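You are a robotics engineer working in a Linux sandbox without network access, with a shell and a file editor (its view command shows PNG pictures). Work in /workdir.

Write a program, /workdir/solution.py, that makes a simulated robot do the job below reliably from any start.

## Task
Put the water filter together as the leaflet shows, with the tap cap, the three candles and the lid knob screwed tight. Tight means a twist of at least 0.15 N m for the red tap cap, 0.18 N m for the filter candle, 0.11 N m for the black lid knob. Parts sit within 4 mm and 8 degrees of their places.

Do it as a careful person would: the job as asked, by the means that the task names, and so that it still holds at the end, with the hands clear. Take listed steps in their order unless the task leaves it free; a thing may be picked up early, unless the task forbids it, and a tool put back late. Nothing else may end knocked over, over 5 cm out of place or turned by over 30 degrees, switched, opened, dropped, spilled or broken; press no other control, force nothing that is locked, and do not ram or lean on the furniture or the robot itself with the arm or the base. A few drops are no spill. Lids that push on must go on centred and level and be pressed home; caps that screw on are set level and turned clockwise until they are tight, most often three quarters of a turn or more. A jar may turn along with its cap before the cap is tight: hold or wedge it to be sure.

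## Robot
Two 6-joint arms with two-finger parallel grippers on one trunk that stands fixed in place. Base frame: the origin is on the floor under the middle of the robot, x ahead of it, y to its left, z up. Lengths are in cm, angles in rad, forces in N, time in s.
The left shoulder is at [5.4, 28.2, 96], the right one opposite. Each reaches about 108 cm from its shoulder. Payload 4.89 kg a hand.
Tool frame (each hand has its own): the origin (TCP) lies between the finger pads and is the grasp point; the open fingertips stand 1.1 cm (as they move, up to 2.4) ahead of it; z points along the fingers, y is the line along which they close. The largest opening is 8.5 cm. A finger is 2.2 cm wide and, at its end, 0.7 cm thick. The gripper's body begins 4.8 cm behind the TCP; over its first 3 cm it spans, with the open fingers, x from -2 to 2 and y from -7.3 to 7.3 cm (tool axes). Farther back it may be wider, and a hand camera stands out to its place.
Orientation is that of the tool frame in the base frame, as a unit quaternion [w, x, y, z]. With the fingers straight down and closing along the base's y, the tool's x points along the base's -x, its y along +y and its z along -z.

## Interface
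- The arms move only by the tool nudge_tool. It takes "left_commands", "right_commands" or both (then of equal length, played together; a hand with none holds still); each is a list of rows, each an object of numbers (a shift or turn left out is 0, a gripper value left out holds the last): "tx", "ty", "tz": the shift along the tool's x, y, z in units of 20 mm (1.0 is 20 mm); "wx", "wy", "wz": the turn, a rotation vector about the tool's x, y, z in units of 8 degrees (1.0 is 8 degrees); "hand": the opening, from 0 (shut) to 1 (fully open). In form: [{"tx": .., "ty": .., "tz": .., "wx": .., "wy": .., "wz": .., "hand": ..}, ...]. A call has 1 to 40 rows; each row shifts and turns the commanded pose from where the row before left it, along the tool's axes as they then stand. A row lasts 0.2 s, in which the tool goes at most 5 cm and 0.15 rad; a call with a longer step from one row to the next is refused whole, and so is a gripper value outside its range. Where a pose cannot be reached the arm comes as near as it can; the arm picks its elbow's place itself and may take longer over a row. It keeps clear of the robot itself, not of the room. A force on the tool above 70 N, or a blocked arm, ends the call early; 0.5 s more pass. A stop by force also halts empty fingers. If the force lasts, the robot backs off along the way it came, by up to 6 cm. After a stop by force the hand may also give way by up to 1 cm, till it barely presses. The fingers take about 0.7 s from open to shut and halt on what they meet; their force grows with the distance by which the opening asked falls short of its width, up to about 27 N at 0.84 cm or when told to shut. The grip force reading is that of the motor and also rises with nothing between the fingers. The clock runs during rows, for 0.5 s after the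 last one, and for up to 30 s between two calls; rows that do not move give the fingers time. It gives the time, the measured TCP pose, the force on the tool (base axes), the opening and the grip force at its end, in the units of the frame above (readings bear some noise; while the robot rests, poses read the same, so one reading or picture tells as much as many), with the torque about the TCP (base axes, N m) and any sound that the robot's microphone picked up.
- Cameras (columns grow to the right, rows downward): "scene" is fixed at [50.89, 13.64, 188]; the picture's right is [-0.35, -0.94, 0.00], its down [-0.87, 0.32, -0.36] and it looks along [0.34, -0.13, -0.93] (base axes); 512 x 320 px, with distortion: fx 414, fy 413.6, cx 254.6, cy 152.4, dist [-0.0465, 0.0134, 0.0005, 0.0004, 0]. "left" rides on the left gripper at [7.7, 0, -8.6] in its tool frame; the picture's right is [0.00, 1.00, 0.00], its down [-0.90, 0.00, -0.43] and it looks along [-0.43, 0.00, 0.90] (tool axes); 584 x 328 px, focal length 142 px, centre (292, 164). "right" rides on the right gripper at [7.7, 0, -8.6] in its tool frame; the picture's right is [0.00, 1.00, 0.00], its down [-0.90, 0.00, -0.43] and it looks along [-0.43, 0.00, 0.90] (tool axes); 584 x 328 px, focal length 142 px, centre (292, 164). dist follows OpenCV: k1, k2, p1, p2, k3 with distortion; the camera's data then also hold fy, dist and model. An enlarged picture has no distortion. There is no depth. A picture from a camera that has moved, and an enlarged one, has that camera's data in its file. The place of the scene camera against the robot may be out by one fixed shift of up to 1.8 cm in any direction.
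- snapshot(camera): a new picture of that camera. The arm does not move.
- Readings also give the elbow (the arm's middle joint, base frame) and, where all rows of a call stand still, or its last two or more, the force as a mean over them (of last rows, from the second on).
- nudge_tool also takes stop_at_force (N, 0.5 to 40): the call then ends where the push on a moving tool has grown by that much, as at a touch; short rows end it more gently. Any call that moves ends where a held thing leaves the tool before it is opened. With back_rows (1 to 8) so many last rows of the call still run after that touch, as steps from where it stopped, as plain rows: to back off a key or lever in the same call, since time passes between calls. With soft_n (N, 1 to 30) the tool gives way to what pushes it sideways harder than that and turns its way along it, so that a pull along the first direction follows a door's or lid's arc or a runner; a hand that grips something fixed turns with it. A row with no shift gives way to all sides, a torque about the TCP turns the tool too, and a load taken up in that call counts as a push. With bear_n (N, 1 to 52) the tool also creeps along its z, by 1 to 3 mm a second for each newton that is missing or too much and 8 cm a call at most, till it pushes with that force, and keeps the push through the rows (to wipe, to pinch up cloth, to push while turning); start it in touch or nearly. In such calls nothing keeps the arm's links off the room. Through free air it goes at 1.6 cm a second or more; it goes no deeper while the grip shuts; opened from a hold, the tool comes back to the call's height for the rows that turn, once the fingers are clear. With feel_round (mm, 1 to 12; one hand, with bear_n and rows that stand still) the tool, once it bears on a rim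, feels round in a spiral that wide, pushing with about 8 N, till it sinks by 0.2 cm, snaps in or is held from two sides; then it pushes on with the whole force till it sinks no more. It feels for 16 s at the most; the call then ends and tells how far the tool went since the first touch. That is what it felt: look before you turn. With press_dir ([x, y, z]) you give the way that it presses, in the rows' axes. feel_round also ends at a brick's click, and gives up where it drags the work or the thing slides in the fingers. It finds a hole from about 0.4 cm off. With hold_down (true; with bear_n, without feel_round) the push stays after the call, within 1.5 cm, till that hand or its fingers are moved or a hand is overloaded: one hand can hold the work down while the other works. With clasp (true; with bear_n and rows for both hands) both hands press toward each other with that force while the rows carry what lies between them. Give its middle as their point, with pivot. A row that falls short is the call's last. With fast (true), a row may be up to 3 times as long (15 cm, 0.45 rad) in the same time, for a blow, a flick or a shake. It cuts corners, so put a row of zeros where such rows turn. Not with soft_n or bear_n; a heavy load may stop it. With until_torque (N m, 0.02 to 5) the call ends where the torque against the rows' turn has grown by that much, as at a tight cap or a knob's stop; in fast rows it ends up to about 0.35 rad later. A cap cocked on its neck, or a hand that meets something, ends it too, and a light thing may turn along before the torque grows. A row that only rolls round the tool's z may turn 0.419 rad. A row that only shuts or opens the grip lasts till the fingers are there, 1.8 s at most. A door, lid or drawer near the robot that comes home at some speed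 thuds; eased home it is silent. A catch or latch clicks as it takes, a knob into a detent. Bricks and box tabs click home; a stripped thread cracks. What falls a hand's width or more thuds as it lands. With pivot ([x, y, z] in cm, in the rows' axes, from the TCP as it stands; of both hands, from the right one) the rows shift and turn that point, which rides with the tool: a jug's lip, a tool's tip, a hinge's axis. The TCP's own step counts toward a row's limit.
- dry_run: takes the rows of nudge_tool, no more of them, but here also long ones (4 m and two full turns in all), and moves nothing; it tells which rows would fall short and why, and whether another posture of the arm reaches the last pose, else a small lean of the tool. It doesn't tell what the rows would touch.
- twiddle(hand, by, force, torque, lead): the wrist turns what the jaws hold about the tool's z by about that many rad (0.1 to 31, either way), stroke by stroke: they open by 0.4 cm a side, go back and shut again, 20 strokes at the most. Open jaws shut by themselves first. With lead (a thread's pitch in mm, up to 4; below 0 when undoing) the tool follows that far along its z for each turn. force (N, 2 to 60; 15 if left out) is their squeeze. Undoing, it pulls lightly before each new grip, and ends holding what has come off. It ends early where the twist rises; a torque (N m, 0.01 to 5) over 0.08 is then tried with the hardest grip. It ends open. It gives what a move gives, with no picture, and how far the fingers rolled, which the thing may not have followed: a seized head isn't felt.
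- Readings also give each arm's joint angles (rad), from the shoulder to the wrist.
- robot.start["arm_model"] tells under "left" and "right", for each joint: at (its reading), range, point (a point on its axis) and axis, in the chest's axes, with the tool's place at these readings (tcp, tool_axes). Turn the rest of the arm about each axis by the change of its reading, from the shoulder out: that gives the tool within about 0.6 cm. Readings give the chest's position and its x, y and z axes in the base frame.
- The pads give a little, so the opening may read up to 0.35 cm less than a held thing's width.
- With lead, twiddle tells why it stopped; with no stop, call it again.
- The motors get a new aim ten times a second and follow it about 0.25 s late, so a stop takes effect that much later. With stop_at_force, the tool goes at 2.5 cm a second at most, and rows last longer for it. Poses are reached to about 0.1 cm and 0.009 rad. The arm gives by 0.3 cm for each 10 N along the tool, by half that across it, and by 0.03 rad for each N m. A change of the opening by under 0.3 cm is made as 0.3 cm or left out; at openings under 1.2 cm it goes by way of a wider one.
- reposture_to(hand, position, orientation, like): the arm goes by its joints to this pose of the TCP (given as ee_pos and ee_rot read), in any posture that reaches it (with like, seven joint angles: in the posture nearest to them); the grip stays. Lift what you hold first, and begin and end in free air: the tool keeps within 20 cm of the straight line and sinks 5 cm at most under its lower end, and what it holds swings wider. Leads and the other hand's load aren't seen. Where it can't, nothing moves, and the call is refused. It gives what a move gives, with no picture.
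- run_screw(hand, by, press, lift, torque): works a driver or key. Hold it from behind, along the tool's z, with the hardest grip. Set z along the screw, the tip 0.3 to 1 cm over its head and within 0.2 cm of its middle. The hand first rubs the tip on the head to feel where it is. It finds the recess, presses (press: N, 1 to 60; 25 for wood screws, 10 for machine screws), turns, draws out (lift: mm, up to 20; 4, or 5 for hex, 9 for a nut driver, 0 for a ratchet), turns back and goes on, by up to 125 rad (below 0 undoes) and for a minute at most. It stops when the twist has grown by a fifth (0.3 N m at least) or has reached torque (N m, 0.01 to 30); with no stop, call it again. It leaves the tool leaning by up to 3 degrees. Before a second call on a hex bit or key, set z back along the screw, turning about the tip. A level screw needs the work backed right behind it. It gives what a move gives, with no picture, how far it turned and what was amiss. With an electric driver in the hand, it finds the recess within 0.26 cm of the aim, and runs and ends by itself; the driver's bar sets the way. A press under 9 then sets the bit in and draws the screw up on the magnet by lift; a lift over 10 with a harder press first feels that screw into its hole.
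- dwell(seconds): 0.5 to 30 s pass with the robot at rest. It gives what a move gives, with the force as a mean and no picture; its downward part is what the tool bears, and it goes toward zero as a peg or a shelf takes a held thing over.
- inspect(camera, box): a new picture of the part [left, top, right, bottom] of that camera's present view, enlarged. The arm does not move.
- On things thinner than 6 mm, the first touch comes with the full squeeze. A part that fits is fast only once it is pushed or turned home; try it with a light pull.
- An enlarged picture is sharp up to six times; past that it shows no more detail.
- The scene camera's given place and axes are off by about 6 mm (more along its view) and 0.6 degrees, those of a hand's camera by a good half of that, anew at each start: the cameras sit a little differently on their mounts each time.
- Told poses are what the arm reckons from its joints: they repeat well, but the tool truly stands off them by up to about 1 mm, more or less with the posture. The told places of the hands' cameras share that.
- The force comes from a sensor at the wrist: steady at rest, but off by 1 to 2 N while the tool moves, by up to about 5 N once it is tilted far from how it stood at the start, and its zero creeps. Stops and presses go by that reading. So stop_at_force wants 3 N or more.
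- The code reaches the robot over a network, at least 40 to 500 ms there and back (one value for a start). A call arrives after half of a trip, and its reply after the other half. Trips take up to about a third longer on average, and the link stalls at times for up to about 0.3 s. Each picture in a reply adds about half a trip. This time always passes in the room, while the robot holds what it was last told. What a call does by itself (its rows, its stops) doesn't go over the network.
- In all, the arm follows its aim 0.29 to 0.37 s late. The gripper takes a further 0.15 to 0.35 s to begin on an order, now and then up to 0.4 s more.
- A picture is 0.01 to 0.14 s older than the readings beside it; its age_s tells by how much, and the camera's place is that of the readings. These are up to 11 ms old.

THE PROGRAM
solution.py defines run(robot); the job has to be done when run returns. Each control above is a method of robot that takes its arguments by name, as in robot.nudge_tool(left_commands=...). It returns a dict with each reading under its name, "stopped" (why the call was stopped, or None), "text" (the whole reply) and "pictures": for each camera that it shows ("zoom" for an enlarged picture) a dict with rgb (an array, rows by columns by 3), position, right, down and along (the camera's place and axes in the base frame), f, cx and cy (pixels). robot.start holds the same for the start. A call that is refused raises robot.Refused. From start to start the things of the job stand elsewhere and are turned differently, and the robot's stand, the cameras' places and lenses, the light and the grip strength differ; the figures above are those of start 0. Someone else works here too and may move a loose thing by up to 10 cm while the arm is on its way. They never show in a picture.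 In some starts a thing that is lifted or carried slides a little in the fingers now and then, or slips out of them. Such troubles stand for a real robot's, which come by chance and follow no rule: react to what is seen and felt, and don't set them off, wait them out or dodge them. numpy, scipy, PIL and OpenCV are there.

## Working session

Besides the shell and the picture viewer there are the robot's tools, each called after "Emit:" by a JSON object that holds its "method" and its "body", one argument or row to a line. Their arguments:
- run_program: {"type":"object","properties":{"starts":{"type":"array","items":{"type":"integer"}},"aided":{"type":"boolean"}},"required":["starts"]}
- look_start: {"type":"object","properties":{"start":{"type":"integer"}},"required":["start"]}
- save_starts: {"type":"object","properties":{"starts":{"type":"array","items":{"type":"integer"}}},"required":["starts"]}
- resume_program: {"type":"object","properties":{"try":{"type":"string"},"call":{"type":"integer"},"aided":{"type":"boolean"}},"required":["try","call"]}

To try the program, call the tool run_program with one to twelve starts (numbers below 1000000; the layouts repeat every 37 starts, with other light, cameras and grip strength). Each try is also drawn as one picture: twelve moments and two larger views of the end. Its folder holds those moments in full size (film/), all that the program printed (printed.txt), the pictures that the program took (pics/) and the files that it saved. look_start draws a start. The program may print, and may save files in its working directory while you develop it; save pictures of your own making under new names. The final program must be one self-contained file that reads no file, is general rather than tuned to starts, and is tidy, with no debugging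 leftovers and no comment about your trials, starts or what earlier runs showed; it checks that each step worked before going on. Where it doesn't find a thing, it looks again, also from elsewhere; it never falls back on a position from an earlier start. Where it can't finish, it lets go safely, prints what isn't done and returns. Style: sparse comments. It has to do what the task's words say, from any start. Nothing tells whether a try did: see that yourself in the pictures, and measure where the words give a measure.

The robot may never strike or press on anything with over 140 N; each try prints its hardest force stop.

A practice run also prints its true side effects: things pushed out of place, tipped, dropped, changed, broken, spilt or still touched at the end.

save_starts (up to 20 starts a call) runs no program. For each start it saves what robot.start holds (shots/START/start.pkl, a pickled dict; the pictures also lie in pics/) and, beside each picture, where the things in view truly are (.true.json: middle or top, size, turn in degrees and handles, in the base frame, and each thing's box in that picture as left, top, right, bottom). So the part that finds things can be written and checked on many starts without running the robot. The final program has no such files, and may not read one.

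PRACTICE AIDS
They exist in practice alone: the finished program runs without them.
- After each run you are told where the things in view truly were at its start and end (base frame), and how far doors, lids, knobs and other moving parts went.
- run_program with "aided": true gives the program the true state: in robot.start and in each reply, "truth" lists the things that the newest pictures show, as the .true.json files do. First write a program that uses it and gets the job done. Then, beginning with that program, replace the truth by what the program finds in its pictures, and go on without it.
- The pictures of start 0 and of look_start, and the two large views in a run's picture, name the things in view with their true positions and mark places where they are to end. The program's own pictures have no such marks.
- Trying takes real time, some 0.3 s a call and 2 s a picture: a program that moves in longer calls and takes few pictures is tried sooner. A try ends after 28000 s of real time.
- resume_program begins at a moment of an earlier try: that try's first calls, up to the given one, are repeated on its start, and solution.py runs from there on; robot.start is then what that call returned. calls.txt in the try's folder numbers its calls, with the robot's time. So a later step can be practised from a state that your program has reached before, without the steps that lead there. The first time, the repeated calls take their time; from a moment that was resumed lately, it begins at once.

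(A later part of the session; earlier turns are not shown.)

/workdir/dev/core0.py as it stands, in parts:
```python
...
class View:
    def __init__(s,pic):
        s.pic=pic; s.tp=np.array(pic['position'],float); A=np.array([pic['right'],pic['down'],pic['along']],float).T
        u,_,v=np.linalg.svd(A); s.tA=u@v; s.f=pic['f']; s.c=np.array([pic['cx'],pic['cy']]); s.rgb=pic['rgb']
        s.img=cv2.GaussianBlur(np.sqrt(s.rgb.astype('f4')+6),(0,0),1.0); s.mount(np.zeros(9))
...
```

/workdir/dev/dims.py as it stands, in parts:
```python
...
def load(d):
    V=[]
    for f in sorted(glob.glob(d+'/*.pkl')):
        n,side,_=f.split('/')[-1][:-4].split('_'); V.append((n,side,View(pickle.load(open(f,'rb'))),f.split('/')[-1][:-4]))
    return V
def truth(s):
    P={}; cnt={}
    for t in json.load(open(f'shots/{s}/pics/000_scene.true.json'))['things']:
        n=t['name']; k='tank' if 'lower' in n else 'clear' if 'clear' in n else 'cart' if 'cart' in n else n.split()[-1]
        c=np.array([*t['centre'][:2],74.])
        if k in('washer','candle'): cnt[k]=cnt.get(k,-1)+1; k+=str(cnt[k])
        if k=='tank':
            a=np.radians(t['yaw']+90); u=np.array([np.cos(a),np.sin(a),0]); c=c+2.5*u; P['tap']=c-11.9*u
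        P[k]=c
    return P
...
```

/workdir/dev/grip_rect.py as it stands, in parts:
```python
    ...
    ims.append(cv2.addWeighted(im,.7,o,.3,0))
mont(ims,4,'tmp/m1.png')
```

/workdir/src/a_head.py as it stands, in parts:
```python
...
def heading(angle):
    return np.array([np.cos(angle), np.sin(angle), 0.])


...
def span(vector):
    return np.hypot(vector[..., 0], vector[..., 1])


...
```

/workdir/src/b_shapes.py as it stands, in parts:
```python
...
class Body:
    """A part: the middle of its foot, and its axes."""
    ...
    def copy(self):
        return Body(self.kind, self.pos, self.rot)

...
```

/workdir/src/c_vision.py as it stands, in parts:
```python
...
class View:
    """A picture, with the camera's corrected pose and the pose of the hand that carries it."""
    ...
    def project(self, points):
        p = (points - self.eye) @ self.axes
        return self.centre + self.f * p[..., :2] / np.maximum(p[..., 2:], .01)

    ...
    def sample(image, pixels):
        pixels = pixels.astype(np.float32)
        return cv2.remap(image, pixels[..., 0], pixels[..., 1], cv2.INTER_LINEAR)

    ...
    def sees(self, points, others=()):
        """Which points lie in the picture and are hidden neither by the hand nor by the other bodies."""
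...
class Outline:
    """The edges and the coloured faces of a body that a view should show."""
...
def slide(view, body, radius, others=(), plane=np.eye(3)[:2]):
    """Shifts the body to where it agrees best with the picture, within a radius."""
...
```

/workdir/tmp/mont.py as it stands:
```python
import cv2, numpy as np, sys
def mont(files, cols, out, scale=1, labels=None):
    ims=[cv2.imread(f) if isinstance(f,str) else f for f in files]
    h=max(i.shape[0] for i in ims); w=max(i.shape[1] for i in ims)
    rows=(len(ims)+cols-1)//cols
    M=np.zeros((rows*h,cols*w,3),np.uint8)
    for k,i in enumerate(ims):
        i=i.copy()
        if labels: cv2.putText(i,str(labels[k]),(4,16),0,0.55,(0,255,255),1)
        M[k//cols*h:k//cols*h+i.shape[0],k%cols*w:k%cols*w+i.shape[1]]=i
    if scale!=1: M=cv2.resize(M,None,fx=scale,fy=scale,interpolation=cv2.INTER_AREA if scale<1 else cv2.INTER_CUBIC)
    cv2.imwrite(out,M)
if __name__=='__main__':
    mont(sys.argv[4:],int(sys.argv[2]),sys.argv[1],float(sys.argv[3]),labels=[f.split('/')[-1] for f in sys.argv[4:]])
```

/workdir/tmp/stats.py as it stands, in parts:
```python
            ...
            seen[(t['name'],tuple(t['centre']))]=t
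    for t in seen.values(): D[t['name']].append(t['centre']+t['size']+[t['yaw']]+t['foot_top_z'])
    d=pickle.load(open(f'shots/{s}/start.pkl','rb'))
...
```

Emit:
{"method": "run_program", "body": {
  "starts": [0,1,3,6,7,9,11,12,13,16,17,19],
  "aided": true
}}

```text
start 0: the program ran to its end; ended at 6 s after 6 calls; force stops 0; side effects: none; picture: runs/008_start0/film.png
truly, at the start (base frame, cm): steel lower tank middle [85.5, -2.3, 80.2], turned -93.0 degrees; orange valve pin middle [68.8, -12.5, 75.7], turned -77.0 degrees; mineral cartridge middle [70.5, -31.2, 77.4], turned -113.0 degrees; candle plate middle [93.1, 17.5, 75.6], turned -85.0 degrees; black washer middle [105.7, 37.7, 75.5], turned -69.0 degrees; black washer middle [99.6, 35.4, 75.5], turned -69.0 degrees; black washer middle [93.5, 33.1, 75.5], turned -69.0 degrees; yellow sealing ring middle [73.3, 41.2, 74.4], turned -98.0 degrees; clear upper tank middle [75.5, -43.8, 79.0], turned -91.0 degrees; blue sieve middle [95.6, -20.2, 74.9], turned -90.0 degrees; steel lid middle [70.0, 17.1, 76.1], turned -87.0 degrees; red tap cap middle [66.9, -21.1, 75.5], turned -102.0 degrees; filter candle middle [73.8, -15.4, 77.6], turned -83.0 degrees; filter candle middle [82.9, -22.4, 77.6], turned -122.0 degrees; filter candle middle [75.5, -23.9, 77.6], turned -96.0 degrees; black lid knob middle [80.1, -32.7, 75.2], turned -90.0 degrees
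truly, at the end (base frame, cm): steel lower tank middle [85.5, -2.3, 80.2], turned -93.0 degrees; orange valve pin middle [68.8, -12.5, 75.7], turned -77.0 degrees; mineral cartridge middle [70.5, -31.2, 77.4], turned -113.0 degrees; candle plate middle [93.1, 17.5, 75.6], turned -85.0 degrees; black washer middle [105.7, 37.7, 75.5], turned -69.0 degrees; black washer middle [99.6, 35.4, 75.5], turned -69.0 degrees; black washer middle [93.5, 33.1, 75.5], turned -69.0 degrees; yellow sealing ring middle [73.3, 41.2, 74.4], turned -98.0 degrees; clear upper tank middle [75.5, -43.8, 79.0], turned -91.0 degrees; blue sieve middle [95.6, -20.2, 74.9], turned -90.0 degrees; steel lid middle [70.0, 17.1, 76.1], turned -87.0 degrees; red tap cap middle [66.9, -21.1, 75.5], turned -102.0 degrees; filter candle middle [73.8, -15.4, 77.6], turned -83.0 degrees; filter candle middle [82.9, -22.4, 77.6], turned -122.0 degrees; filter candle middle [75.5, -23.9, 77.6], turned -96.0 degrees; black lid knob middle [80.1, -32.7, 75.2], turned -90.0 degrees

start 1: the program ran to its end; ended at 5 s after 6 calls; force stops 0; side effects: none; picture: runs/008_start1/film.png
truly, at the start (base frame, cm): steel lower tank middle [84.6, -2.8, 80.2], turned -91.0 degrees; orange valve pin middle [69.3, -10.8, 75.7], turned -69.0 degrees; mineral cartridge middle [67.4, -23.7, 77.4], turned -84.0 degrees; candle plate middle [93.5, 19.1, 75.6], turned -95.0 degrees; black washer middle [97.4, 33.9, 75.5], turned -86.0 degrees; black washer middle [90.9, 33.4, 75.5], turned -86.0 degrees; black washer middle [84.4, 32.9, 75.5], turned -86.0 degrees; yellow sealing ring middle [69.4, 35.9, 74.4], turned -93.0 degrees; clear upper tank middle [75.2, -45.3, 79.0], turned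 -89.0 degrees; blue sieve middle [94.1, -21.9, 74.9], turned -86.0 degrees; steel lid middle [72.3, 16.4, 76.1], turned -99.0 degrees; red tap cap middle [79.2, -23.7, 75.5], turned -119.0 degrees; filter candle middle [81.5, -15.4, 77.6], turned -94.0 degrees; filter candle middle [73.5, -20.6, 77.6], turned -84.0 degrees; filter candle middle [76.3, -31.3, 77.6], turned -112.0 degrees; black lid knob middle [91.6, -37.6, 75.2], turned -70.0 degrees
truly, at the end (base frame, cm): steel lower tank middle [84.6, -2.8, 80.2], turned -91.0 degrees; orange valve pin middle [69.3, -10.8, 75.7], turned -69.0 degrees; mineral cartridge middle [67.4, -23.7, 77.4], turned -84.0 degrees; candle plate middle [93.5, 19.1, 75.6], turned -95.0 degrees; black washer middle [97.4, 33.9, 75.5], turned -86.0 degrees; black washer middle [90.9, 33.4, 75.5], turned -86.0 degrees; black washer middle [84.4, 32.9, 75.5], turned -86.0 degrees; yellow sealing ring middle [69.4, 35.9, 74.4], turned -93.0 degrees; clear upper tank middle [75.2, -45.3, 79.0], turned -89.0 degrees; blue sieve middle [94.1, -21.9, 74.9], turned -86.0 degrees; steel lid middle [72.3, 16.4, 76.1], turned -99.0 degrees; red tap cap middle [79.2, -23.7, 75.5], turned -119.0 degrees; filter candle middle [81.5, -15.4, 77.6], turned -94.0 degrees; filter candle middle [73.5, -20.6, 77.6], turned -84.0 degrees; filter candle middle [76.3, -31.3, 77.6], turned -112.0 degrees; black lid knob middle [91.6, -37.6, 75.2], turned -70.0 degrees

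start 3: the program ran to its end; ended at 5 s after 6 calls; force stops 0; side effects: none; picture: runs/008_start3/film.png
truly, at the start (base frame, cm): steel lower tank middle [82.1, -3.1, 80.2], turned -94.0 degrees; orange valve pin middle [72.3, -14.8, 75.7], turned -70.0 degrees; mineral cartridge middle [71.7, -26.9, 77.4], turned -105.0 degrees; candle plate middle [89.9, 18.6, 75.6], turned -85.0 degrees; black washer middle [109.6, 34.5, 75.5], turned -82.0 degrees; black washer middle [103.1, 33.5, 75.5], turned -82.0 degrees; black washer middle [96.7, 32.6, 75.5], turned -82.0 degrees; yellow sealing ring middle [74.6, 39.7, 74.4], turned -81.0 degrees; clear upper tank middle [83.0, -48.2, 79.0], turned -78.0 degrees; blue sieve middle [91.9, -21.6, 74.9], turned -92.0 degrees; steel lid middle [69.7, 17.9, 76.1], turned -90.0 degrees; red tap cap middle [62.7, -10.4, 75.5], turned -95.0 degrees; filter candle middle [80.0, -16.4, 77.6], turned -74.0 degrees; filter candle middle [80.2, -24.1, 77.6], turned -76.0 degrees; filter candle middle [83.7, -33.5, 77.6], turned -107.0 degrees; black lid knob middle [94.2, -35.2, 75.2], turned -80.0 degrees
truly, at the end (base frame, cm): steel lower tank middle [82.1, -3.1, 80.2], turned -94.0 degrees; orange valve pin middle [72.3, -14.8, 75.7], turned -70.0 degrees; mineral cartridge middle [71.7, -26.9, 77.4], turned -105.0 degrees; candle plate middle [89.9, 18.6, 75.6], turned -85.0 degrees; black washer middle [109.6, 34.5, 75.5], turned -82.0 degrees; black washer middle [103.1, 33.5, 75.5], turned -82.0 degrees; black washer middle [96.7, 32.6, 75.5], turned -82.0 degrees; yellow sealing ring middle [74.6, 39.7, 74.4], turned -81.0 degrees; clear upper tank middle [83.0, -48.2, 79.0],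 turned -78.0 degrees; blue sieve middle [91.9, -21.6, 74.9], turned -92.0 degrees; steel lid middle [69.7, 17.9, 76.1], turned -90.0 degrees; red tap cap middle [62.7, -10.4, 75.5], turned -95.0 degrees; filter candle middle [80.0, -16.4, 77.6], turned -74.0 degrees; filter candle middle [80.2, -24.1, 77.6], turned -76.0 degrees; filter candle middle [83.7, -33.5, 77.6], turned -107.0 degrees; black lid knob middle [94.2, -35.2, 75.2], turned -80.0 degrees

start 6: the program ran to its end; ended at 5 s after 6 calls; force stops 0; side effects: none; picture: runs/008_start6/film.png
truly, at the start (base frame, cm): steel lower tank middle [82.4, -3.2, 80.2], turned -88.0 degrees; orange valve pin middle [74.5, -18.1, 75.7], turned -119.0 degrees; mineral cartridge middle [65.0, -27.4, 77.4], turned -92.0 degrees; candle plate middle [91.1, 17.5, 75.6], turned -95.0 degrees; black washer middle [97.3, 32.4, 75.5], turned -88.0 degrees; black washer middle [90.8, 32.2, 75.5], turned -88.0 degrees; black washer middle [84.3, 31.9, 75.5], turned -88.0 degrees; yellow sealing ring middle [70.8, 38.7, 74.4], turned -85.0 degrees; clear upper tank middle [70.6, -44.2, 79.0], turned -71.0 degrees; blue sieve middle [96.7, -23.6, 74.9], turned -88.0 degrees; steel lid middle [70.9, 15.5, 76.1], turned -87.0 degrees; red tap cap middle [62.5, -13.3, 75.5], turned -80.0 degrees; filter candle middle [82.6, -15.0, 77.6], turned -93.0 degrees; filter candle middle [74.8, -25.3, 77.6], turned -93.0 degrees; filter candle middle [81.5, -30.7, 77.6], turned -80.0 degrees; black lid knob middle [94.3, -39.0, 75.2], turned -62.0 degrees
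truly, at the end (base frame, cm): steel lower tank middle [82.4, -3.2, 80.2], turned -88.0 degrees; orange valve pin middle [74.5, -18.1, 75.7], turned -119.0 degrees; mineral cartridge middle [65.0, -27.4, 77.4], turned -92.0 degrees; candle plate middle [91.1, 17.5, 75.6], turned -95.0 degrees; black washer middle [97.3, 32.4, 75.5], turned -88.0 degrees; black washer middle [90.8, 32.2, 75.5], turned -88.0 degrees; black washer middle [84.3, 31.9, 75.5], turned -88.0 degrees; yellow sealing ring middle [70.8, 38.7, 74.4], turned -85.0 degrees; clear upper tank middle [70.6, -44.2, 79.0], turned -71.0 degrees; blue sieve middle [96.7, -23.6, 74.9], turned -88.0 degrees; steel lid middle [70.9, 15.5, 76.1], turned -87.0 degrees; red tap cap middle [62.5, -13.3, 75.5], turned -80.0 degrees; filter candle middle [82.6, -15.0, 77.6], turned -93.0 degrees; filter candle middle [74.8, -25.3, 77.6], turned -93.0 degrees; filter candle middle [81.5, -30.7, 77.6], turned -80.0 degrees; black lid knob middle [94.3, -39.0, 75.2], turned -62.0 degrees

start 7: the program ran to its end; ended at 5 s after 6 calls; force stops 0; side effects: none; picture: runs/008_start7/film.png
truly, at the start (base frame, cm): steel lower tank middle [85.3, -3.0, 80.2], turned -96.0 degrees; orange valve pin middle [71.7, -14.5, 75.7], turned -98.0 degrees; mineral cartridge middle [65.2, -26.4, 77.4], turned -124.0 degrees; candle plate middle [94.6, 17.8, 75.6], turned -98.0 degrees; black washer middle [107.7, 32.2, 75.5], turned -105.0 degrees; black washer middle [101.4, 33.9, 75.5], turned -105.0 degrees; black washer middle [95.1, 35.5, 75.5], turned -105.0 degrees; yellow sealing ring middle [74.5, 38.6, 74.4], turned -109.0 degrees; clear upper tank middle [81.4, -48.5, 79.0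], turned -98.0 degrees; blue sieve middle [96.5, -24.3, 74.9], turned -92.0 degrees; steel lid middle [69.6, 17.6, 76.1], turned -89.0 degrees; red tap cap middle [70.8, -5.9, 75.5], turned -90.0 degrees; filter candle middle [77.6, -15.9, 77.6], turned -88.0 degrees; filter candle middle [73.5, -25.2, 77.6], turned -82.0 degrees; filter candle middle [82.1, -32.4, 77.6], turned -88.0 degrees; black lid knob middle [87.9, -36.0, 75.2], turned -67.0 degrees
truly, at the end (base frame, cm): steel lower tank middle [85.3, -3.0, 80.2], turned -96.0 degrees; orange valve pin middle [71.7, -14.5, 75.7], turned -98.0 degrees; mineral cartridge middle [65.2, -26.4, 77.4], turned -124.0 degrees; candle plate middle [94.6, 17.8, 75.6], turned -98.0 degrees; black washer middle [107.7, 32.2, 75.5], turned -105.0 degrees; black washer middle [101.4, 33.9, 75.5], turned -105.0 degrees; black washer middle [95.1, 35.5, 75.5], turned -105.0 degrees; yellow sealing ring middle [74.5, 38.6, 74.4], turned -109.0 degrees; clear upper tank middle [81.4, -48.5, 79.0], turned -98.0 degrees; blue sieve middle [96.5, -24.3, 74.9], turned -92.0 degrees; steel lid middle [69.6, 17.6, 76.1], turned -89.0 degrees; red tap cap middle [70.8, -5.9, 75.5], turned -90.0 degrees; filter candle middle [77.6, -15.9, 77.6], turned -88.0 degrees; filter candle middle [73.5, -25.2, 77.6], turned -82.0 degrees; filter candle middle [82.1, -32.4, 77.6], turned -88.0 degrees; black lid knob middle [87.9, -36.0, 75.2], turned -67.0 degrees

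start 9: the program ran to its end; ended at 7 s after 6 calls; force stops 0; side effects: none; picture: runs/008_start9/film.png
truly, at the start (base frame, cm): steel lower tank middle [83.6, -3.1, 80.2], turned -86.0 degrees; orange valve pin middle [66.9, -9.8, 75.7], turned -65.0 degrees; mineral cartridge middle [68.6, -30.2, 77.4], turned -61.0 degrees; candle plate middle [91.9, 20.2, 75.6], turned -93.0 degrees; black washer middle [104.7, 35.1, 75.5], turned -90.0 degrees; black washer middle [98.2, 35.0, 75.5], turned -90.0 degrees; black washer middle [91.7, 35.0, 75.5], turned -90.0 degrees; yellow sealing ring middle [74.4, 40.2, 74.4], turned -93.0 degrees; clear upper tank middle [76.7, -44.3, 79.0], turned -84.0 degrees; blue sieve middle [97.0, -24.5, 74.9], turned -89.0 degrees; steel lid middle [69.6, 17.0, 76.1], turned -88.0 degrees; red tap cap middle [75.1, -16.4, 75.5], turned -52.0 degrees; filter candle middle [81.9, -16.6, 77.6], turned -70.0 degrees; filter candle middle [76.1, -24.1, 77.6], turned -82.0 degrees; filter candle middle [83.4, -29.6, 77.6], turned -92.0 degrees; black lid knob middle [91.2, -38.1, 75.2], turned -104.0 degrees
truly, at the end (base frame, cm): steel lower tank middle [83.6, -3.1, 80.2], turned -86.0 degrees; orange valve pin middle [66.9, -9.8, 75.7], turned -65.0 degrees; mineral cartridge middle [68.6, -30.2, 77.4], turned -61.0 degrees; candle plate middle [91.9, 20.2, 75.6], turned -93.0 degrees; black washer middle [104.7, 35.1, 75.5], turned -90.0 degrees; black washer middle [98.2, 35.0, 75.5], turned -90.0 degrees; black washer middle [91.7, 35.0, 75.5], turned -90.0 degrees; yellow sealing ring middle [74.4, 40.2, 74.4], turned -93.0 degrees; clear upper tank middle [76.7, -44.3, 79.0], turned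 -84.0 degrees; blue sieve middle [97.0, -24.5, 74.9], turned -89.0 degrees; steel lid middle [69.6, 17.0, 76.1], turned -88.0 degrees; red tap cap middle [75.1, -16.4, 75.5], turned -52.0 degrees; filter candle middle [81.9, -16.6, 77.6], turned -70.0 degrees; filter candle middle [76.1, -24.1, 77.6], turned -82.0 degrees; filter candle middle [83.4, -29.6, 77.6], turned -92.0 degrees; black lid knob middle [91.2, -38.1, 75.2], turned -104.0 degrees

start 11: the program ran to its end; ended at 4 s after 6 calls; force stops 0; side effects: none; picture: runs/008_start11/film.png
truly, at the start (base frame, cm): steel lower tank middle [85.0, -2.4, 80.2], turned -87.0 degrees; orange valve pin middle [71.8, -7.0, 75.7], turned -82.0 degrees; mineral cartridge middle [66.3, -23.5, 77.4], turned -73.0 degrees; candle plate middle [95.6, 17.6, 75.6], turned -88.0 degrees; black washer middle [101.2, 35.5, 75.5], turned -72.0 degrees; black washer middle [95.0, 33.5, 75.5], turned -72.0 degrees; black washer middle [88.8, 31.5, 75.5], turned -72.0 degrees; yellow sealing ring middle [71.9, 40.5, 74.4], turned -114.0 degrees; clear upper tank middle [76.2, -47.8, 79.0], turned -105.0 degrees; blue sieve middle [93.4, -23.7, 74.9], turned -95.0 degrees; steel lid middle [73.6, 16.6, 76.1], turned -89.0 degrees; red tap cap middle [63.5, -10.9, 75.5], turned -86.0 degrees; filter candle middle [74.7, -16.2, 77.6], turned -109.0 degrees; filter candle middle [75.3, -22.8, 77.6], turned -101.0 degrees; filter candle middle [75.7, -29.8, 77.6], turned -100.0 degrees; black lid knob middle [94.9, -39.8, 75.2], turned -110.0 degrees
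truly, at the end (base frame, cm): steel lower tank middle [85.0, -2.4, 80.2], turned -87.0 degrees; orange valve pin middle [71.8, -7.0, 75.7], turned -82.0 degrees; mineral cartridge middle [66.3, -23.5, 77.4], turned -73.0 degrees; candle plate middle [95.6, 17.6, 75.6], turned -88.0 degrees; black washer middle [101.2, 35.5, 75.5], turned -72.0 degrees; black washer middle [95.0, 33.5, 75.5], turned -72.0 degrees; black washer middle [88.8, 31.5, 75.5], turned -72.0 degrees; yellow sealing ring middle [71.9, 40.5, 74.4], turned -114.0 degrees; clear upper tank middle [76.2, -47.8, 79.0], turned -105.0 degrees; blue sieve middle [93.4, -23.7, 74.9], turned -95.0 degrees; steel lid middle [73.6, 16.6, 76.1], turned -89.0 degrees; red tap cap middle [63.5, -10.9, 75.5], turned -86.0 degrees; filter candle middle [74.7, -16.2, 77.6], turned -109.0 degrees; filter candle middle [75.3, -22.8, 77.6], turned -101.0 degrees; filter candle middle [75.7, -29.8, 77.6], turned -100.0 degrees; black lid knob middle [94.9, -39.8, 75.2], turned -110.0 degrees

start 12: the program ran to its end; ended at 5 s after 6 calls; force stops 0; side effects: none; picture: runs/008_start12/film.png
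truly, at the start (base frame, cm): steel lower tank middle [83.2, -3.1, 80.2], turned -96.0 degrees; orange valve pin middle [66.3, 1.3, 75.7], turned -83.0 degrees; mineral cartridge middle [71.1, -27.5, 77.4], turned -106.0 degrees; candle plate middle [93.4, 19.0, 75.6], turned -82.0 degrees; black washer middle [100.0, 34.3, 75.5], turned -105.0 degrees; black washer middle [93.7, 36.0, 75.5], turned -105.0 degrees; black washer middle [87.4, 37.7, 75.5], turned -105.0 degrees; yellow sealing ring middle [73.6, 39.7, 74.4], turned -92.0 degrees; clear upper tank middle [69.8, -42.3, 79.0], turned -104.0 degrees; blue sieve middle [95.8, -23.6, 74.9], turned -98.0 degrees; steel lid middle [70.6, 15.8, 76.1], turned -90.0 degrees; red tap cap middle [68.7, -16.4, 75.5], turned -96.0 degrees; filter candle middle [77.3, -16.7, 77.6], turned -100.0 degrees; filter candle middle [78.0, -23.3, 77.6], turned -86.0 degrees; filter candle middle [82.5, -31.1, 77.6], turned -83.0 degrees; black lid knob middle [83.2, -40.7, 75.2], turned -104.0 degrees
truly, at the end (base frame, cm): steel lower tank middle [83.2, -3.1, 80.2], turned -96.0 degrees; orange valve pin middle [66.3, 1.3, 75.7], turned -83.0 degrees; mineral cartridge middle [71.1, -27.5, 77.4], turned -106.0 degrees; candle plate middle [93.4, 19.0, 75.6], turned -82.0 degrees; black washer middle [100.0, 34.3, 75.5], turned -105.0 degrees; black washer middle [93.7, 36.0, 75.5], turned -105.0 degrees; black washer middle [87.4, 37.7, 75.5], turned -105.0 degrees; yellow sealing ring middle [73.6, 39.7, 74.4], turned -92.0 degrees; clear upper tank middle [69.8, -42.3, 79.0], turned -104.0 degrees; blue sieve middle [95.8, -23.6, 74.9], turned -98.0 degrees; steel lid middle [70.6, 15.8, 76.1], turned -90.0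 degrees; red tap cap middle [68.7, -16.4, 75.5], turned -96.0 degrees; filter candle middle [77.3, -16.7, 77.6], turned -100.0 degrees; filter candle middle [78.0, -23.3, 77.6], turned -86.0 degrees; filter candle middle [82.5, -31.1, 77.6], turned -83.0 degrees; black lid knob middle [83.2, -40.7, 75.2], turned -104.0 degrees

start 13: the program ran to its end; ended at 4 s after 6 calls; force stops 0; side effects: none; picture: runs/008_start13/film.png
truly, at the start (base frame, cm): steel lower tank middle [82.2, -1.7, 80.2], turned -89.0 degrees; orange valve pin middle [63.1, -11.3, 75.7], turned -109.0 degrees; mineral cartridge middle [65.9, -28.6, 77.4], turned -95.0 degrees; candle plate middle [95.7, 17.7, 75.6], turned -94.0 degrees; black washer middle [104.1, 36.0, 75.5], turned -83.0 degrees; black washer middle [97.7, 35.2, 75.5], turned -83.0 degrees; black washer middle [91.2, 34.5, 75.5], turned -83.0 degrees; yellow sealing ring middle [70.9, 36.5, 74.4], turned -78.0 degrees; clear upper tank middle [76.3, -42.1, 79.0], turned -85.0 degrees; blue sieve middle [94.5, -24.0, 74.9], turned -87.0 degrees; steel lid middle [73.1, 17.1, 76.1], turned -86.0 degrees; red tap cap middle [72.0, -14.2, 75.5], turned -75.0 degrees; filter candle middle [77.5, -16.5, 77.6], turned -79.0 degrees; filter candle middle [73.9, -23.1, 77.6], turned -73.0 degrees; filter candle middle [82.2, -30.4, 77.6], turned -83.0 degrees; black lid knob middle [91.0, -40.0, 75.2], turned -96.0 degrees
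truly, at the end (base frame, cm): steel lower tank middle [82.2, -1.7, 80.2], turned -89.0 degrees; orange valve pin middle [63.1, -11.3, 75.7], turned -109.0 degrees; mineral cartridge middle [65.9, -28.6, 77.4], turned -95.0 degrees; candle plate middle [95.7, 17.7, 75.6], turned -94.0 degrees; black washer middle [104.1, 36.0, 75.5], turned -83.0 degrees; black washer middle [97.7, 35.2, 75.5], turned -83.0 degrees; black washer middle [91.2, 34.5, 75.5], turned -83.0 degrees; yellow sealing ring middle [70.9, 36.5, 74.4], turned -78.0 degrees; clear upper tank middle [76.3, -42.1, 79.0], turned -85.0 degrees; blue sieve middle [94.5, -24.0, 74.9], turned -87.0 degrees; steel lid middle [73.1, 17.1, 76.1], turned -86.0 degrees; red tap cap middle [72.0, -14.2, 75.5], turned -75.0 degrees; filter candle middle [77.5, -16.5, 77.6], turned -79.0 degrees; filter candle middle [73.9, -23.1, 77.6], turned -73.0 degrees; filter candle middle [82.2, -30.4, 77.6], turned -83.0 degrees; black lid knob middle [91.0, -40.0, 75.2], turned -96.0 degrees

start 16: the program ran to its end; ended at 5 s after 6 calls; force stops 0; side effects: none; picture: runs/008_start16/film.png
truly, at the start (base frame, cm): steel lower tank middle [83.2, -2.9, 80.2], turned -86.0 degrees; orange valve pin middle [67.9, -1.6, 75.7], turned -71.0 degrees; mineral cartridge middle [73.5, -25.4, 77.4], turned -115.0 degrees; candle plate middle [100.8, 15.8, 75.6], turned -91.0 degrees; black washer middle [103.9, 29.3, 75.5], turned -118.0 degrees; black washer middle [98.1, 32.3, 75.5], turned -118.0 degrees; black washer middle [92.4, 35.3, 75.5], turned -118.0 degrees; yellow sealing ring middle [71.5, 36.4, 74.4], turned -89.0 degrees; clear upper tank middle [78.5, -41.9, 79.0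], turned -87.0 degrees; blue sieve middle [93.3, -22.8, 74.9], turned -89.0 degrees; steel lid middle [74.9, 17.0, 76.1], turned -97.0 degrees; red tap cap middle [67.9, -18.3, 75.5], turned -113.0 degrees; filter candle middle [82.0, -16.8, 77.6], turned -86.0 degrees; filter candle middle [75.6, -17.9, 77.6], turned -102.0 degrees; filter candle middle [80.9, -26.8, 77.6], turned -100.0 degrees; black lid knob middle [92.4, -40.0, 75.2], turned -103.0 degrees
truly, at the end (base frame, cm): steel lower tank middle [83.2, -2.9, 80.2], turned -86.0 degrees; orange valve pin middle [67.9, -1.6, 75.7], turned -71.0 degrees; mineral cartridge middle [73.5, -25.4, 77.4], turned -115.0 degrees; candle plate middle [100.8, 15.8, 75.6], turned -91.0 degrees; black washer middle [103.9, 29.3, 75.5], turned -118.0 degrees; black washer middle [98.1, 32.3, 75.5], turned -118.0 degrees; black washer middle [92.4, 35.3, 75.5], turned -118.0 degrees; yellow sealing ring middle [71.5, 36.4, 74.4], turned -89.0 degrees; clear upper tank middle [78.5, -41.9, 79.0], turned -87.0 degrees; blue sieve middle [93.3, -22.8, 74.9], turned -89.0 degrees; steel lid middle [74.9, 17.0, 76.1], turned -97.0 degrees; red tap cap middle [67.9, -18.3, 75.5], turned -113.0 degrees; filter candle middle [82.0, -16.8, 77.6], turned -86.0 degrees; filter candle middle [75.6, -17.9, 77.6], turned -102.0 degrees; filter candle middle [80.9, -26.8, 77.6], turned -100.0 degrees; black lid knob middle [92.4, -40.0, 75.2], turned -103.0 degrees

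start 17: the program ran to its end; ended at 6 s after 6 calls; force stops 0; side effects: none; picture: runs/008_start17/film.png
truly, at the start (base frame, cm): steel lower tank middle [81.1, -1.7, 80.2], turned -88.0 degrees; orange valve pin middle [64.5, -8.6, 75.7], turned -59.0 degrees; mineral cartridge middle [68.9, -22.5, 77.4], turned -124.0 degrees; candle plate middle [92.0, 18.2, 75.6], turned -86.0 degrees; black washer middle [102.4, 39.0, 75.5], turned -65.0 degrees; black washer middle [96.5, 36.3, 75.5], turned -65.0 degrees; black washer middle [90.6, 33.6, 75.5], turned -65.0 degrees; yellow sealing ring middle [71.7, 40.8, 74.4], turned -74.0 degrees; clear upper tank middle [75.6, -45.7, 79.0], turned -65.0 degrees; blue sieve middle [93.0, -22.2, 74.9], turned -101.0 degrees; steel lid middle [69.4, 17.4, 76.1], turned -87.0 degrees; red tap cap middle [65.2, -15.5, 75.5], turned -126.0 degrees; filter candle middle [79.5, -15.3, 77.6], turned -110.0 degrees; filter candle middle [77.0, -22.7, 77.6], turned -69.0 degrees; filter candle middle [75.0, -30.5, 77.6], turned -104.0 degrees; black lid knob middle [100.5, -37.6, 75.2], turned -59.0 degrees
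truly, at the end (base frame, cm): steel lower tank middle [81.1, -1.7, 80.2], turned -88.0 degrees; orange valve pin middle [64.5, -8.6, 75.7], turned -59.0 degrees; mineral cartridge middle [68.9, -22.5, 77.4], turned -124.0 degrees; candle plate middle [92.0, 18.2, 75.6], turned -86.0 degrees; black washer middle [102.4, 39.0, 75.5], turned -65.0 degrees; black washer middle [96.5, 36.3, 75.5], turned -65.0 degrees; black washer middle [90.6, 33.6, 75.5], turned -65.0 degrees; yellow sealing ring middle [71.7, 40.8, 74.4], turned -74.0 degrees; clear upper tank middle [75.6, -45.7, 79.0], turned -65.0 degrees; blue sieve middle [93.0, -22.2, 74.9], turned -101.0 degrees; steel lid middle [69.4, 17.4, 76.1], turned -87.0 degrees; red tap cap middle [65.2, -15.5, 75.5], turned -126.0 degrees; filter candle middle [79.5, -15.3, 77.6], turned -110.0 degrees; filter candle middle [77.0, -22.7, 77.6], turned -69.0 degrees; filter candle middle [75.0, -30.5, 77.6], turned -104.0 degrees; black lid knob middle [100.5, -37.6, 75.2], turned -59.0 degrees

start 19: the program ran to its end; ended at 7 s after 6 calls; force stops 0; side effects: none; picture: runs/008_start19/film.png
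truly, at the start (base frame, cm): steel lower tank middle [85.7, -3.4, 80.2], turned -93.0 degrees; orange valve pin middle [70.3, -13.1, 75.7], turned -90.0 degrees; mineral cartridge middle [68.6, -26.0, 77.4], turned -108.0 degrees; candle plate middle [95.0, 17.9, 75.6], turned -115.0 degrees; black washer middle [106.9, 34.9, 75.5], turned -85.0 degrees; black washer middle [100.4, 34.3, 75.5], turned -85.0 degrees; black washer middle [94.0, 33.7, 75.5], turned -85.0 degrees; yellow sealing ring middle [70.5, 40.3, 74.4], turned -105.0 degrees; clear upper tank middle [70.2, -44.2, 79.0], turned -105.0 degrees; blue sieve middle [95.6, -21.7, 74.9], turned -94.0 degrees; steel lid middle [71.8, 15.9, 76.1], turned -79.0 degrees; red tap cap middle [71.3, -8.5, 75.5], turned -85.0 degrees; filter candle middle [79.4, -15.8, 77.6], turned -94.0 degrees; filter candle middle [77.1, -22.9, 77.6], turned -79.0 degrees; filter candle middle [83.6, -28.0, 77.6], turned -89.0 degrees; black lid knob middle [83.7, -36.1, 75.2], turned -70.0 degrees
truly, at the end (base frame, cm): steel lower tank middle [85.7, -3.4, 80.2], turned -93.0 degrees; orange valve pin middle [70.3, -13.1, 75.7], turned -90.0 degrees; mineral cartridge middle [68.6, -26.0, 77.4], turned -108.0 degrees; candle plate middle [95.0, 17.9, 75.6], turned -115.0 degrees; black washer middle [106.9, 34.9, 75.5], turned -85.0 degrees; black washer middle [100.4, 34.3, 75.5], turned -85.0 degrees; black washer middle [94.0, 33.7, 75.5], turned -85.0 degrees; yellow sealing ring middle [70.5, 40.3, 74.4], turned -105.0 degrees; clear upper tank middle [70.2, -44.2, 79.0], turned -105.0 degrees; blue sieve middle [95.6, -21.7, 74.9], turned -94.0 degrees; steel lid middle [71.8, 15.9, 76.1], turned -79.0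 degrees; red tap cap middle [71.3, -8.5, 75.5], turned -85.0 degrees; filter candle middle [79.4, -15.8, 77.6], turned -94.0 degrees; filter candle middle [77.1, -22.9, 77.6], turned -79.0 degrees; filter candle middle [83.6, -28.0, 77.6], turned -89.0 degrees; black lid knob middle [83.7, -36.1, 75.2], turned -70.0 degrees
```

```bash
cd /workdir; python3 - <<'E'
import pickle,glob,numpy as np
for side in 'lr':
  o=[]
  for f in sorted(glob.glob(f'runs/006_start14/*_{side}_*.pkl'),key=lambda f:f[-6:]):
    p=pickle.load(open(f,'rb')); t,R=p['pose']
    o.append(np.r_[R.T@(p['position']-t),R.T@p['along'],R.T@p['right']])
  o=np.array(o); print(o.mean(0).round(4),o.std(0).round(4)); print(o[::6,:3].round(2).tolist())
for d in sorted(glob.glob('runs/008*'))[:3]:
    s=pickle.load(open(d+'/start.pkl','rb')); print(s['pictures']['left']['position'],s['left_ee_pos'],s['arm_model']['left']['tcp'])
E
cat > dev/surv.py <<'E'
import sys,glob,pickle,time,json; sys.path.insert(0,'tmp')
from mont import mont
exec(''.join(open(f'src/{n}.py').read() for n in ('a_head','b_shapes','c_vision')))
MP=np.array([7.7,0,-8.63]); MR=np.array([[0,1,0],[-.9029,0,-.4299],[-.4299,0,.9029]]).T
def mk(p,opening=0,tc=None):
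    A=np.array([p['right'],p['down'],p['along']]).T; R=Rotation.from_matrix(A@MR.T).as_matrix()
    v=View(p,(p['position']-R@MP,R),opening,(MP,MR),np.zeros(3))
    if tc is None:
        g=np.stack(np.meshgrid(np.arange(64,104,1.),np.arange(-30,30,1.)+v.eye[1],[74.]),-1).reshape(-1,3); g=g[v.sees(g)]
        tc=np.median(v.sample(v.tones,v.project(g)[None])[0],0); del v.tones
    v.table_colour=tc
    return v
def truth(s):
    B=[]
    for t in json.load(open(f'shots/{s}/pics/000_scene.true.json'))['things']+json.load(open(f'shots/{s}/pics/000_left.true.json'))['things']+json.load(open(f'shots/{s}/pics/000_right.true.json'))['things']:
        n=t['name']; k='tank' if 'lower' in n else 'upper tank' if 'clear' in n else n.split()[-1]
        c=np.array([*t['centre'][:2],t['foot_top_z'][0]])
        if k=='tank': u=heading((t['yaw']+90)*DEG); c=c+2.5*u
        if any(b.kind==k and span(b.pos-c)<.1 for b in B): continue
        B.append(Body(k,c)); B[-1].yaw=t['yaw']
        if k=='tank': B.append(Body('tap',c-11.9*u+4.1*UP))
    return B
if __name__=='__main__':
  import collections
  C=collections.defaultdict(list); ims=[]
  for d in sorted(glob.glob('runs/008*')):
    B=truth(int(d.split('start')[1]))
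    for s in ('left','right'):
      for k in (0,1):
        v=mk(pickle.load(open(f'{d}/survey{k}_{s}.pkl','rb')))
        if k==0: ims.append(v.rgb[...,::-1]); C['table'].append(v.table_colour[None])
        for b in B:
            b=b.copy()
            if abs(b.pos[1]-v.eye[1])>30: continue
            others=[o for o in B if span(o.pos-b.pos)>.01]
            slide(v,b,.8,others); o=Outline(v,b,others)
            for c in set(o.colours): C[b.kind+':'+c].append(np.median(v.sample(v.tones,v.project(o.faces[o.colours==c])[None])[0],0)[None])
  for k,v in sorted(C.items()): print('%-18s'%k,*np.percentile(np.vstack(v),[2,50,98],axis=0).T.round(2))
  mont(ims[:6],3,'tmp/m1.png')
E
python3 dev/surv.py
```

```text
[ 7.7611e+00 -9.5400e-02 -8.6534e+00 -4.2960e-01  1.1000e-03  9.0300e-01
 -7.0000e-04  1.0000e+00 -1.5000e-03] [0.0558 0.0617 0.0325 0.0015 0.0015 0.0007 0.0015 0.     0.0014]
[[7.76, -0.1, -8.69], [7.82, -0.05, -8.61], [7.82, -0.06, -8.6], [7.8, -0.01, -8.69], [7.75, -0.13, -8.68], [7.84, -0.07, -8.62]]
[ 7.6868e+00 -3.1200e-02 -8.6268e+00 -4.2940e-01  1.2000e-03  9.0310e-01
 -4.0000e-04  1.0000e+00 -1.5000e-03] [0.022  0.035  0.0222 0.0014 0.0013 0.0007 0.001  0.     0.0013]
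[[7.66, -0.07, -8.63], [7.66, -0.07, -8.63], [7.71, -0.08, -8.57], [7.68, 0.02, -8.64], [7.7, -0.02, -8.64], [7.71, -0.03, -8.64], [7.68, 0.03, -8.64], [7.65, -0.01, -8.65], [7.7, -0.04, -8.63], [7.71, -0.04, -8.61]]
[ 58.67  25.92 112.36] [66.49, 25.97, 103.69] [66.48, 26.0, 7.7]
[ 55.54  18.53 110.02] [63.36, 18.52, 101.37] [63.36, 18.55, 5.39]
[ 57.28  21.42 116.92] [65.02, 21.34, 108.29] [65.01, 21.37, 12.29]
candle:blue        [-0.13  0.01  0.05] [0.06 0.17 0.38] [-0.73 -0.18  0.08]
candle:white       [0.04 0.09 0.1 ] [0.12 0.14 0.2 ] [0.03 0.59 0.68]
cap:red            [0.6  0.79 1.  ] [0.08 0.12 0.15] [0.39 0.58 0.65]
cartridge:white    [0.02 0.06 0.07] [0.13 0.18 0.22] [0.13 0.51 0.77]
knob:black         [-0.02  0.01  0.04] [0.21 0.24 0.28] [-1.09 -0.89 -0.64]
lid:grey           [0.02 0.04 0.05] [0.26 0.27 0.28] [0.39 0.52 0.66]
pin:orange         [0.47 0.53 0.59] [-0.43 -0.27 -0.22] [0.48 0.58 0.67]
plate:white        [0.04 0.05 0.06] [0.21 0.22 0.24] [0.22 0.31 0.36]
ring:yellow        [0.22 0.24 0.26] [-0.92 -0.78 -0.64] [0.07 0.33 0.49]
sieve:blue         [-0.4  -0.33 -0.25] [0.66 0.72 0.77] [0.13 0.18 0.26]
table              [-0.08 -0.03  0.03] [-0.35 -0.28 -0.22] [4.62 4.8  4.97]
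tank:black         [-0.02 -0.    0.02] [0.04 0.12 0.16] [-1.26 -1.13 -0.93]
tank:grey          [0.03 0.06 0.07] [0.18 0.21 0.29] [-0.57 -0.33 -0.25]
tap:white          [0.03 0.05 0.06] [0.15 0.18 0.22] [0.33 0.5  0.57]
upper tank:teal    [-0.12 -0.08 -0.06] [0.07 0.11 0.14] [-0.29 -0.14 -0.1 ]
washer:black       [0.12 0.17 0.2 ] [0.03 0.11 0.17] [-1.38 -1.02 -0.81]
```

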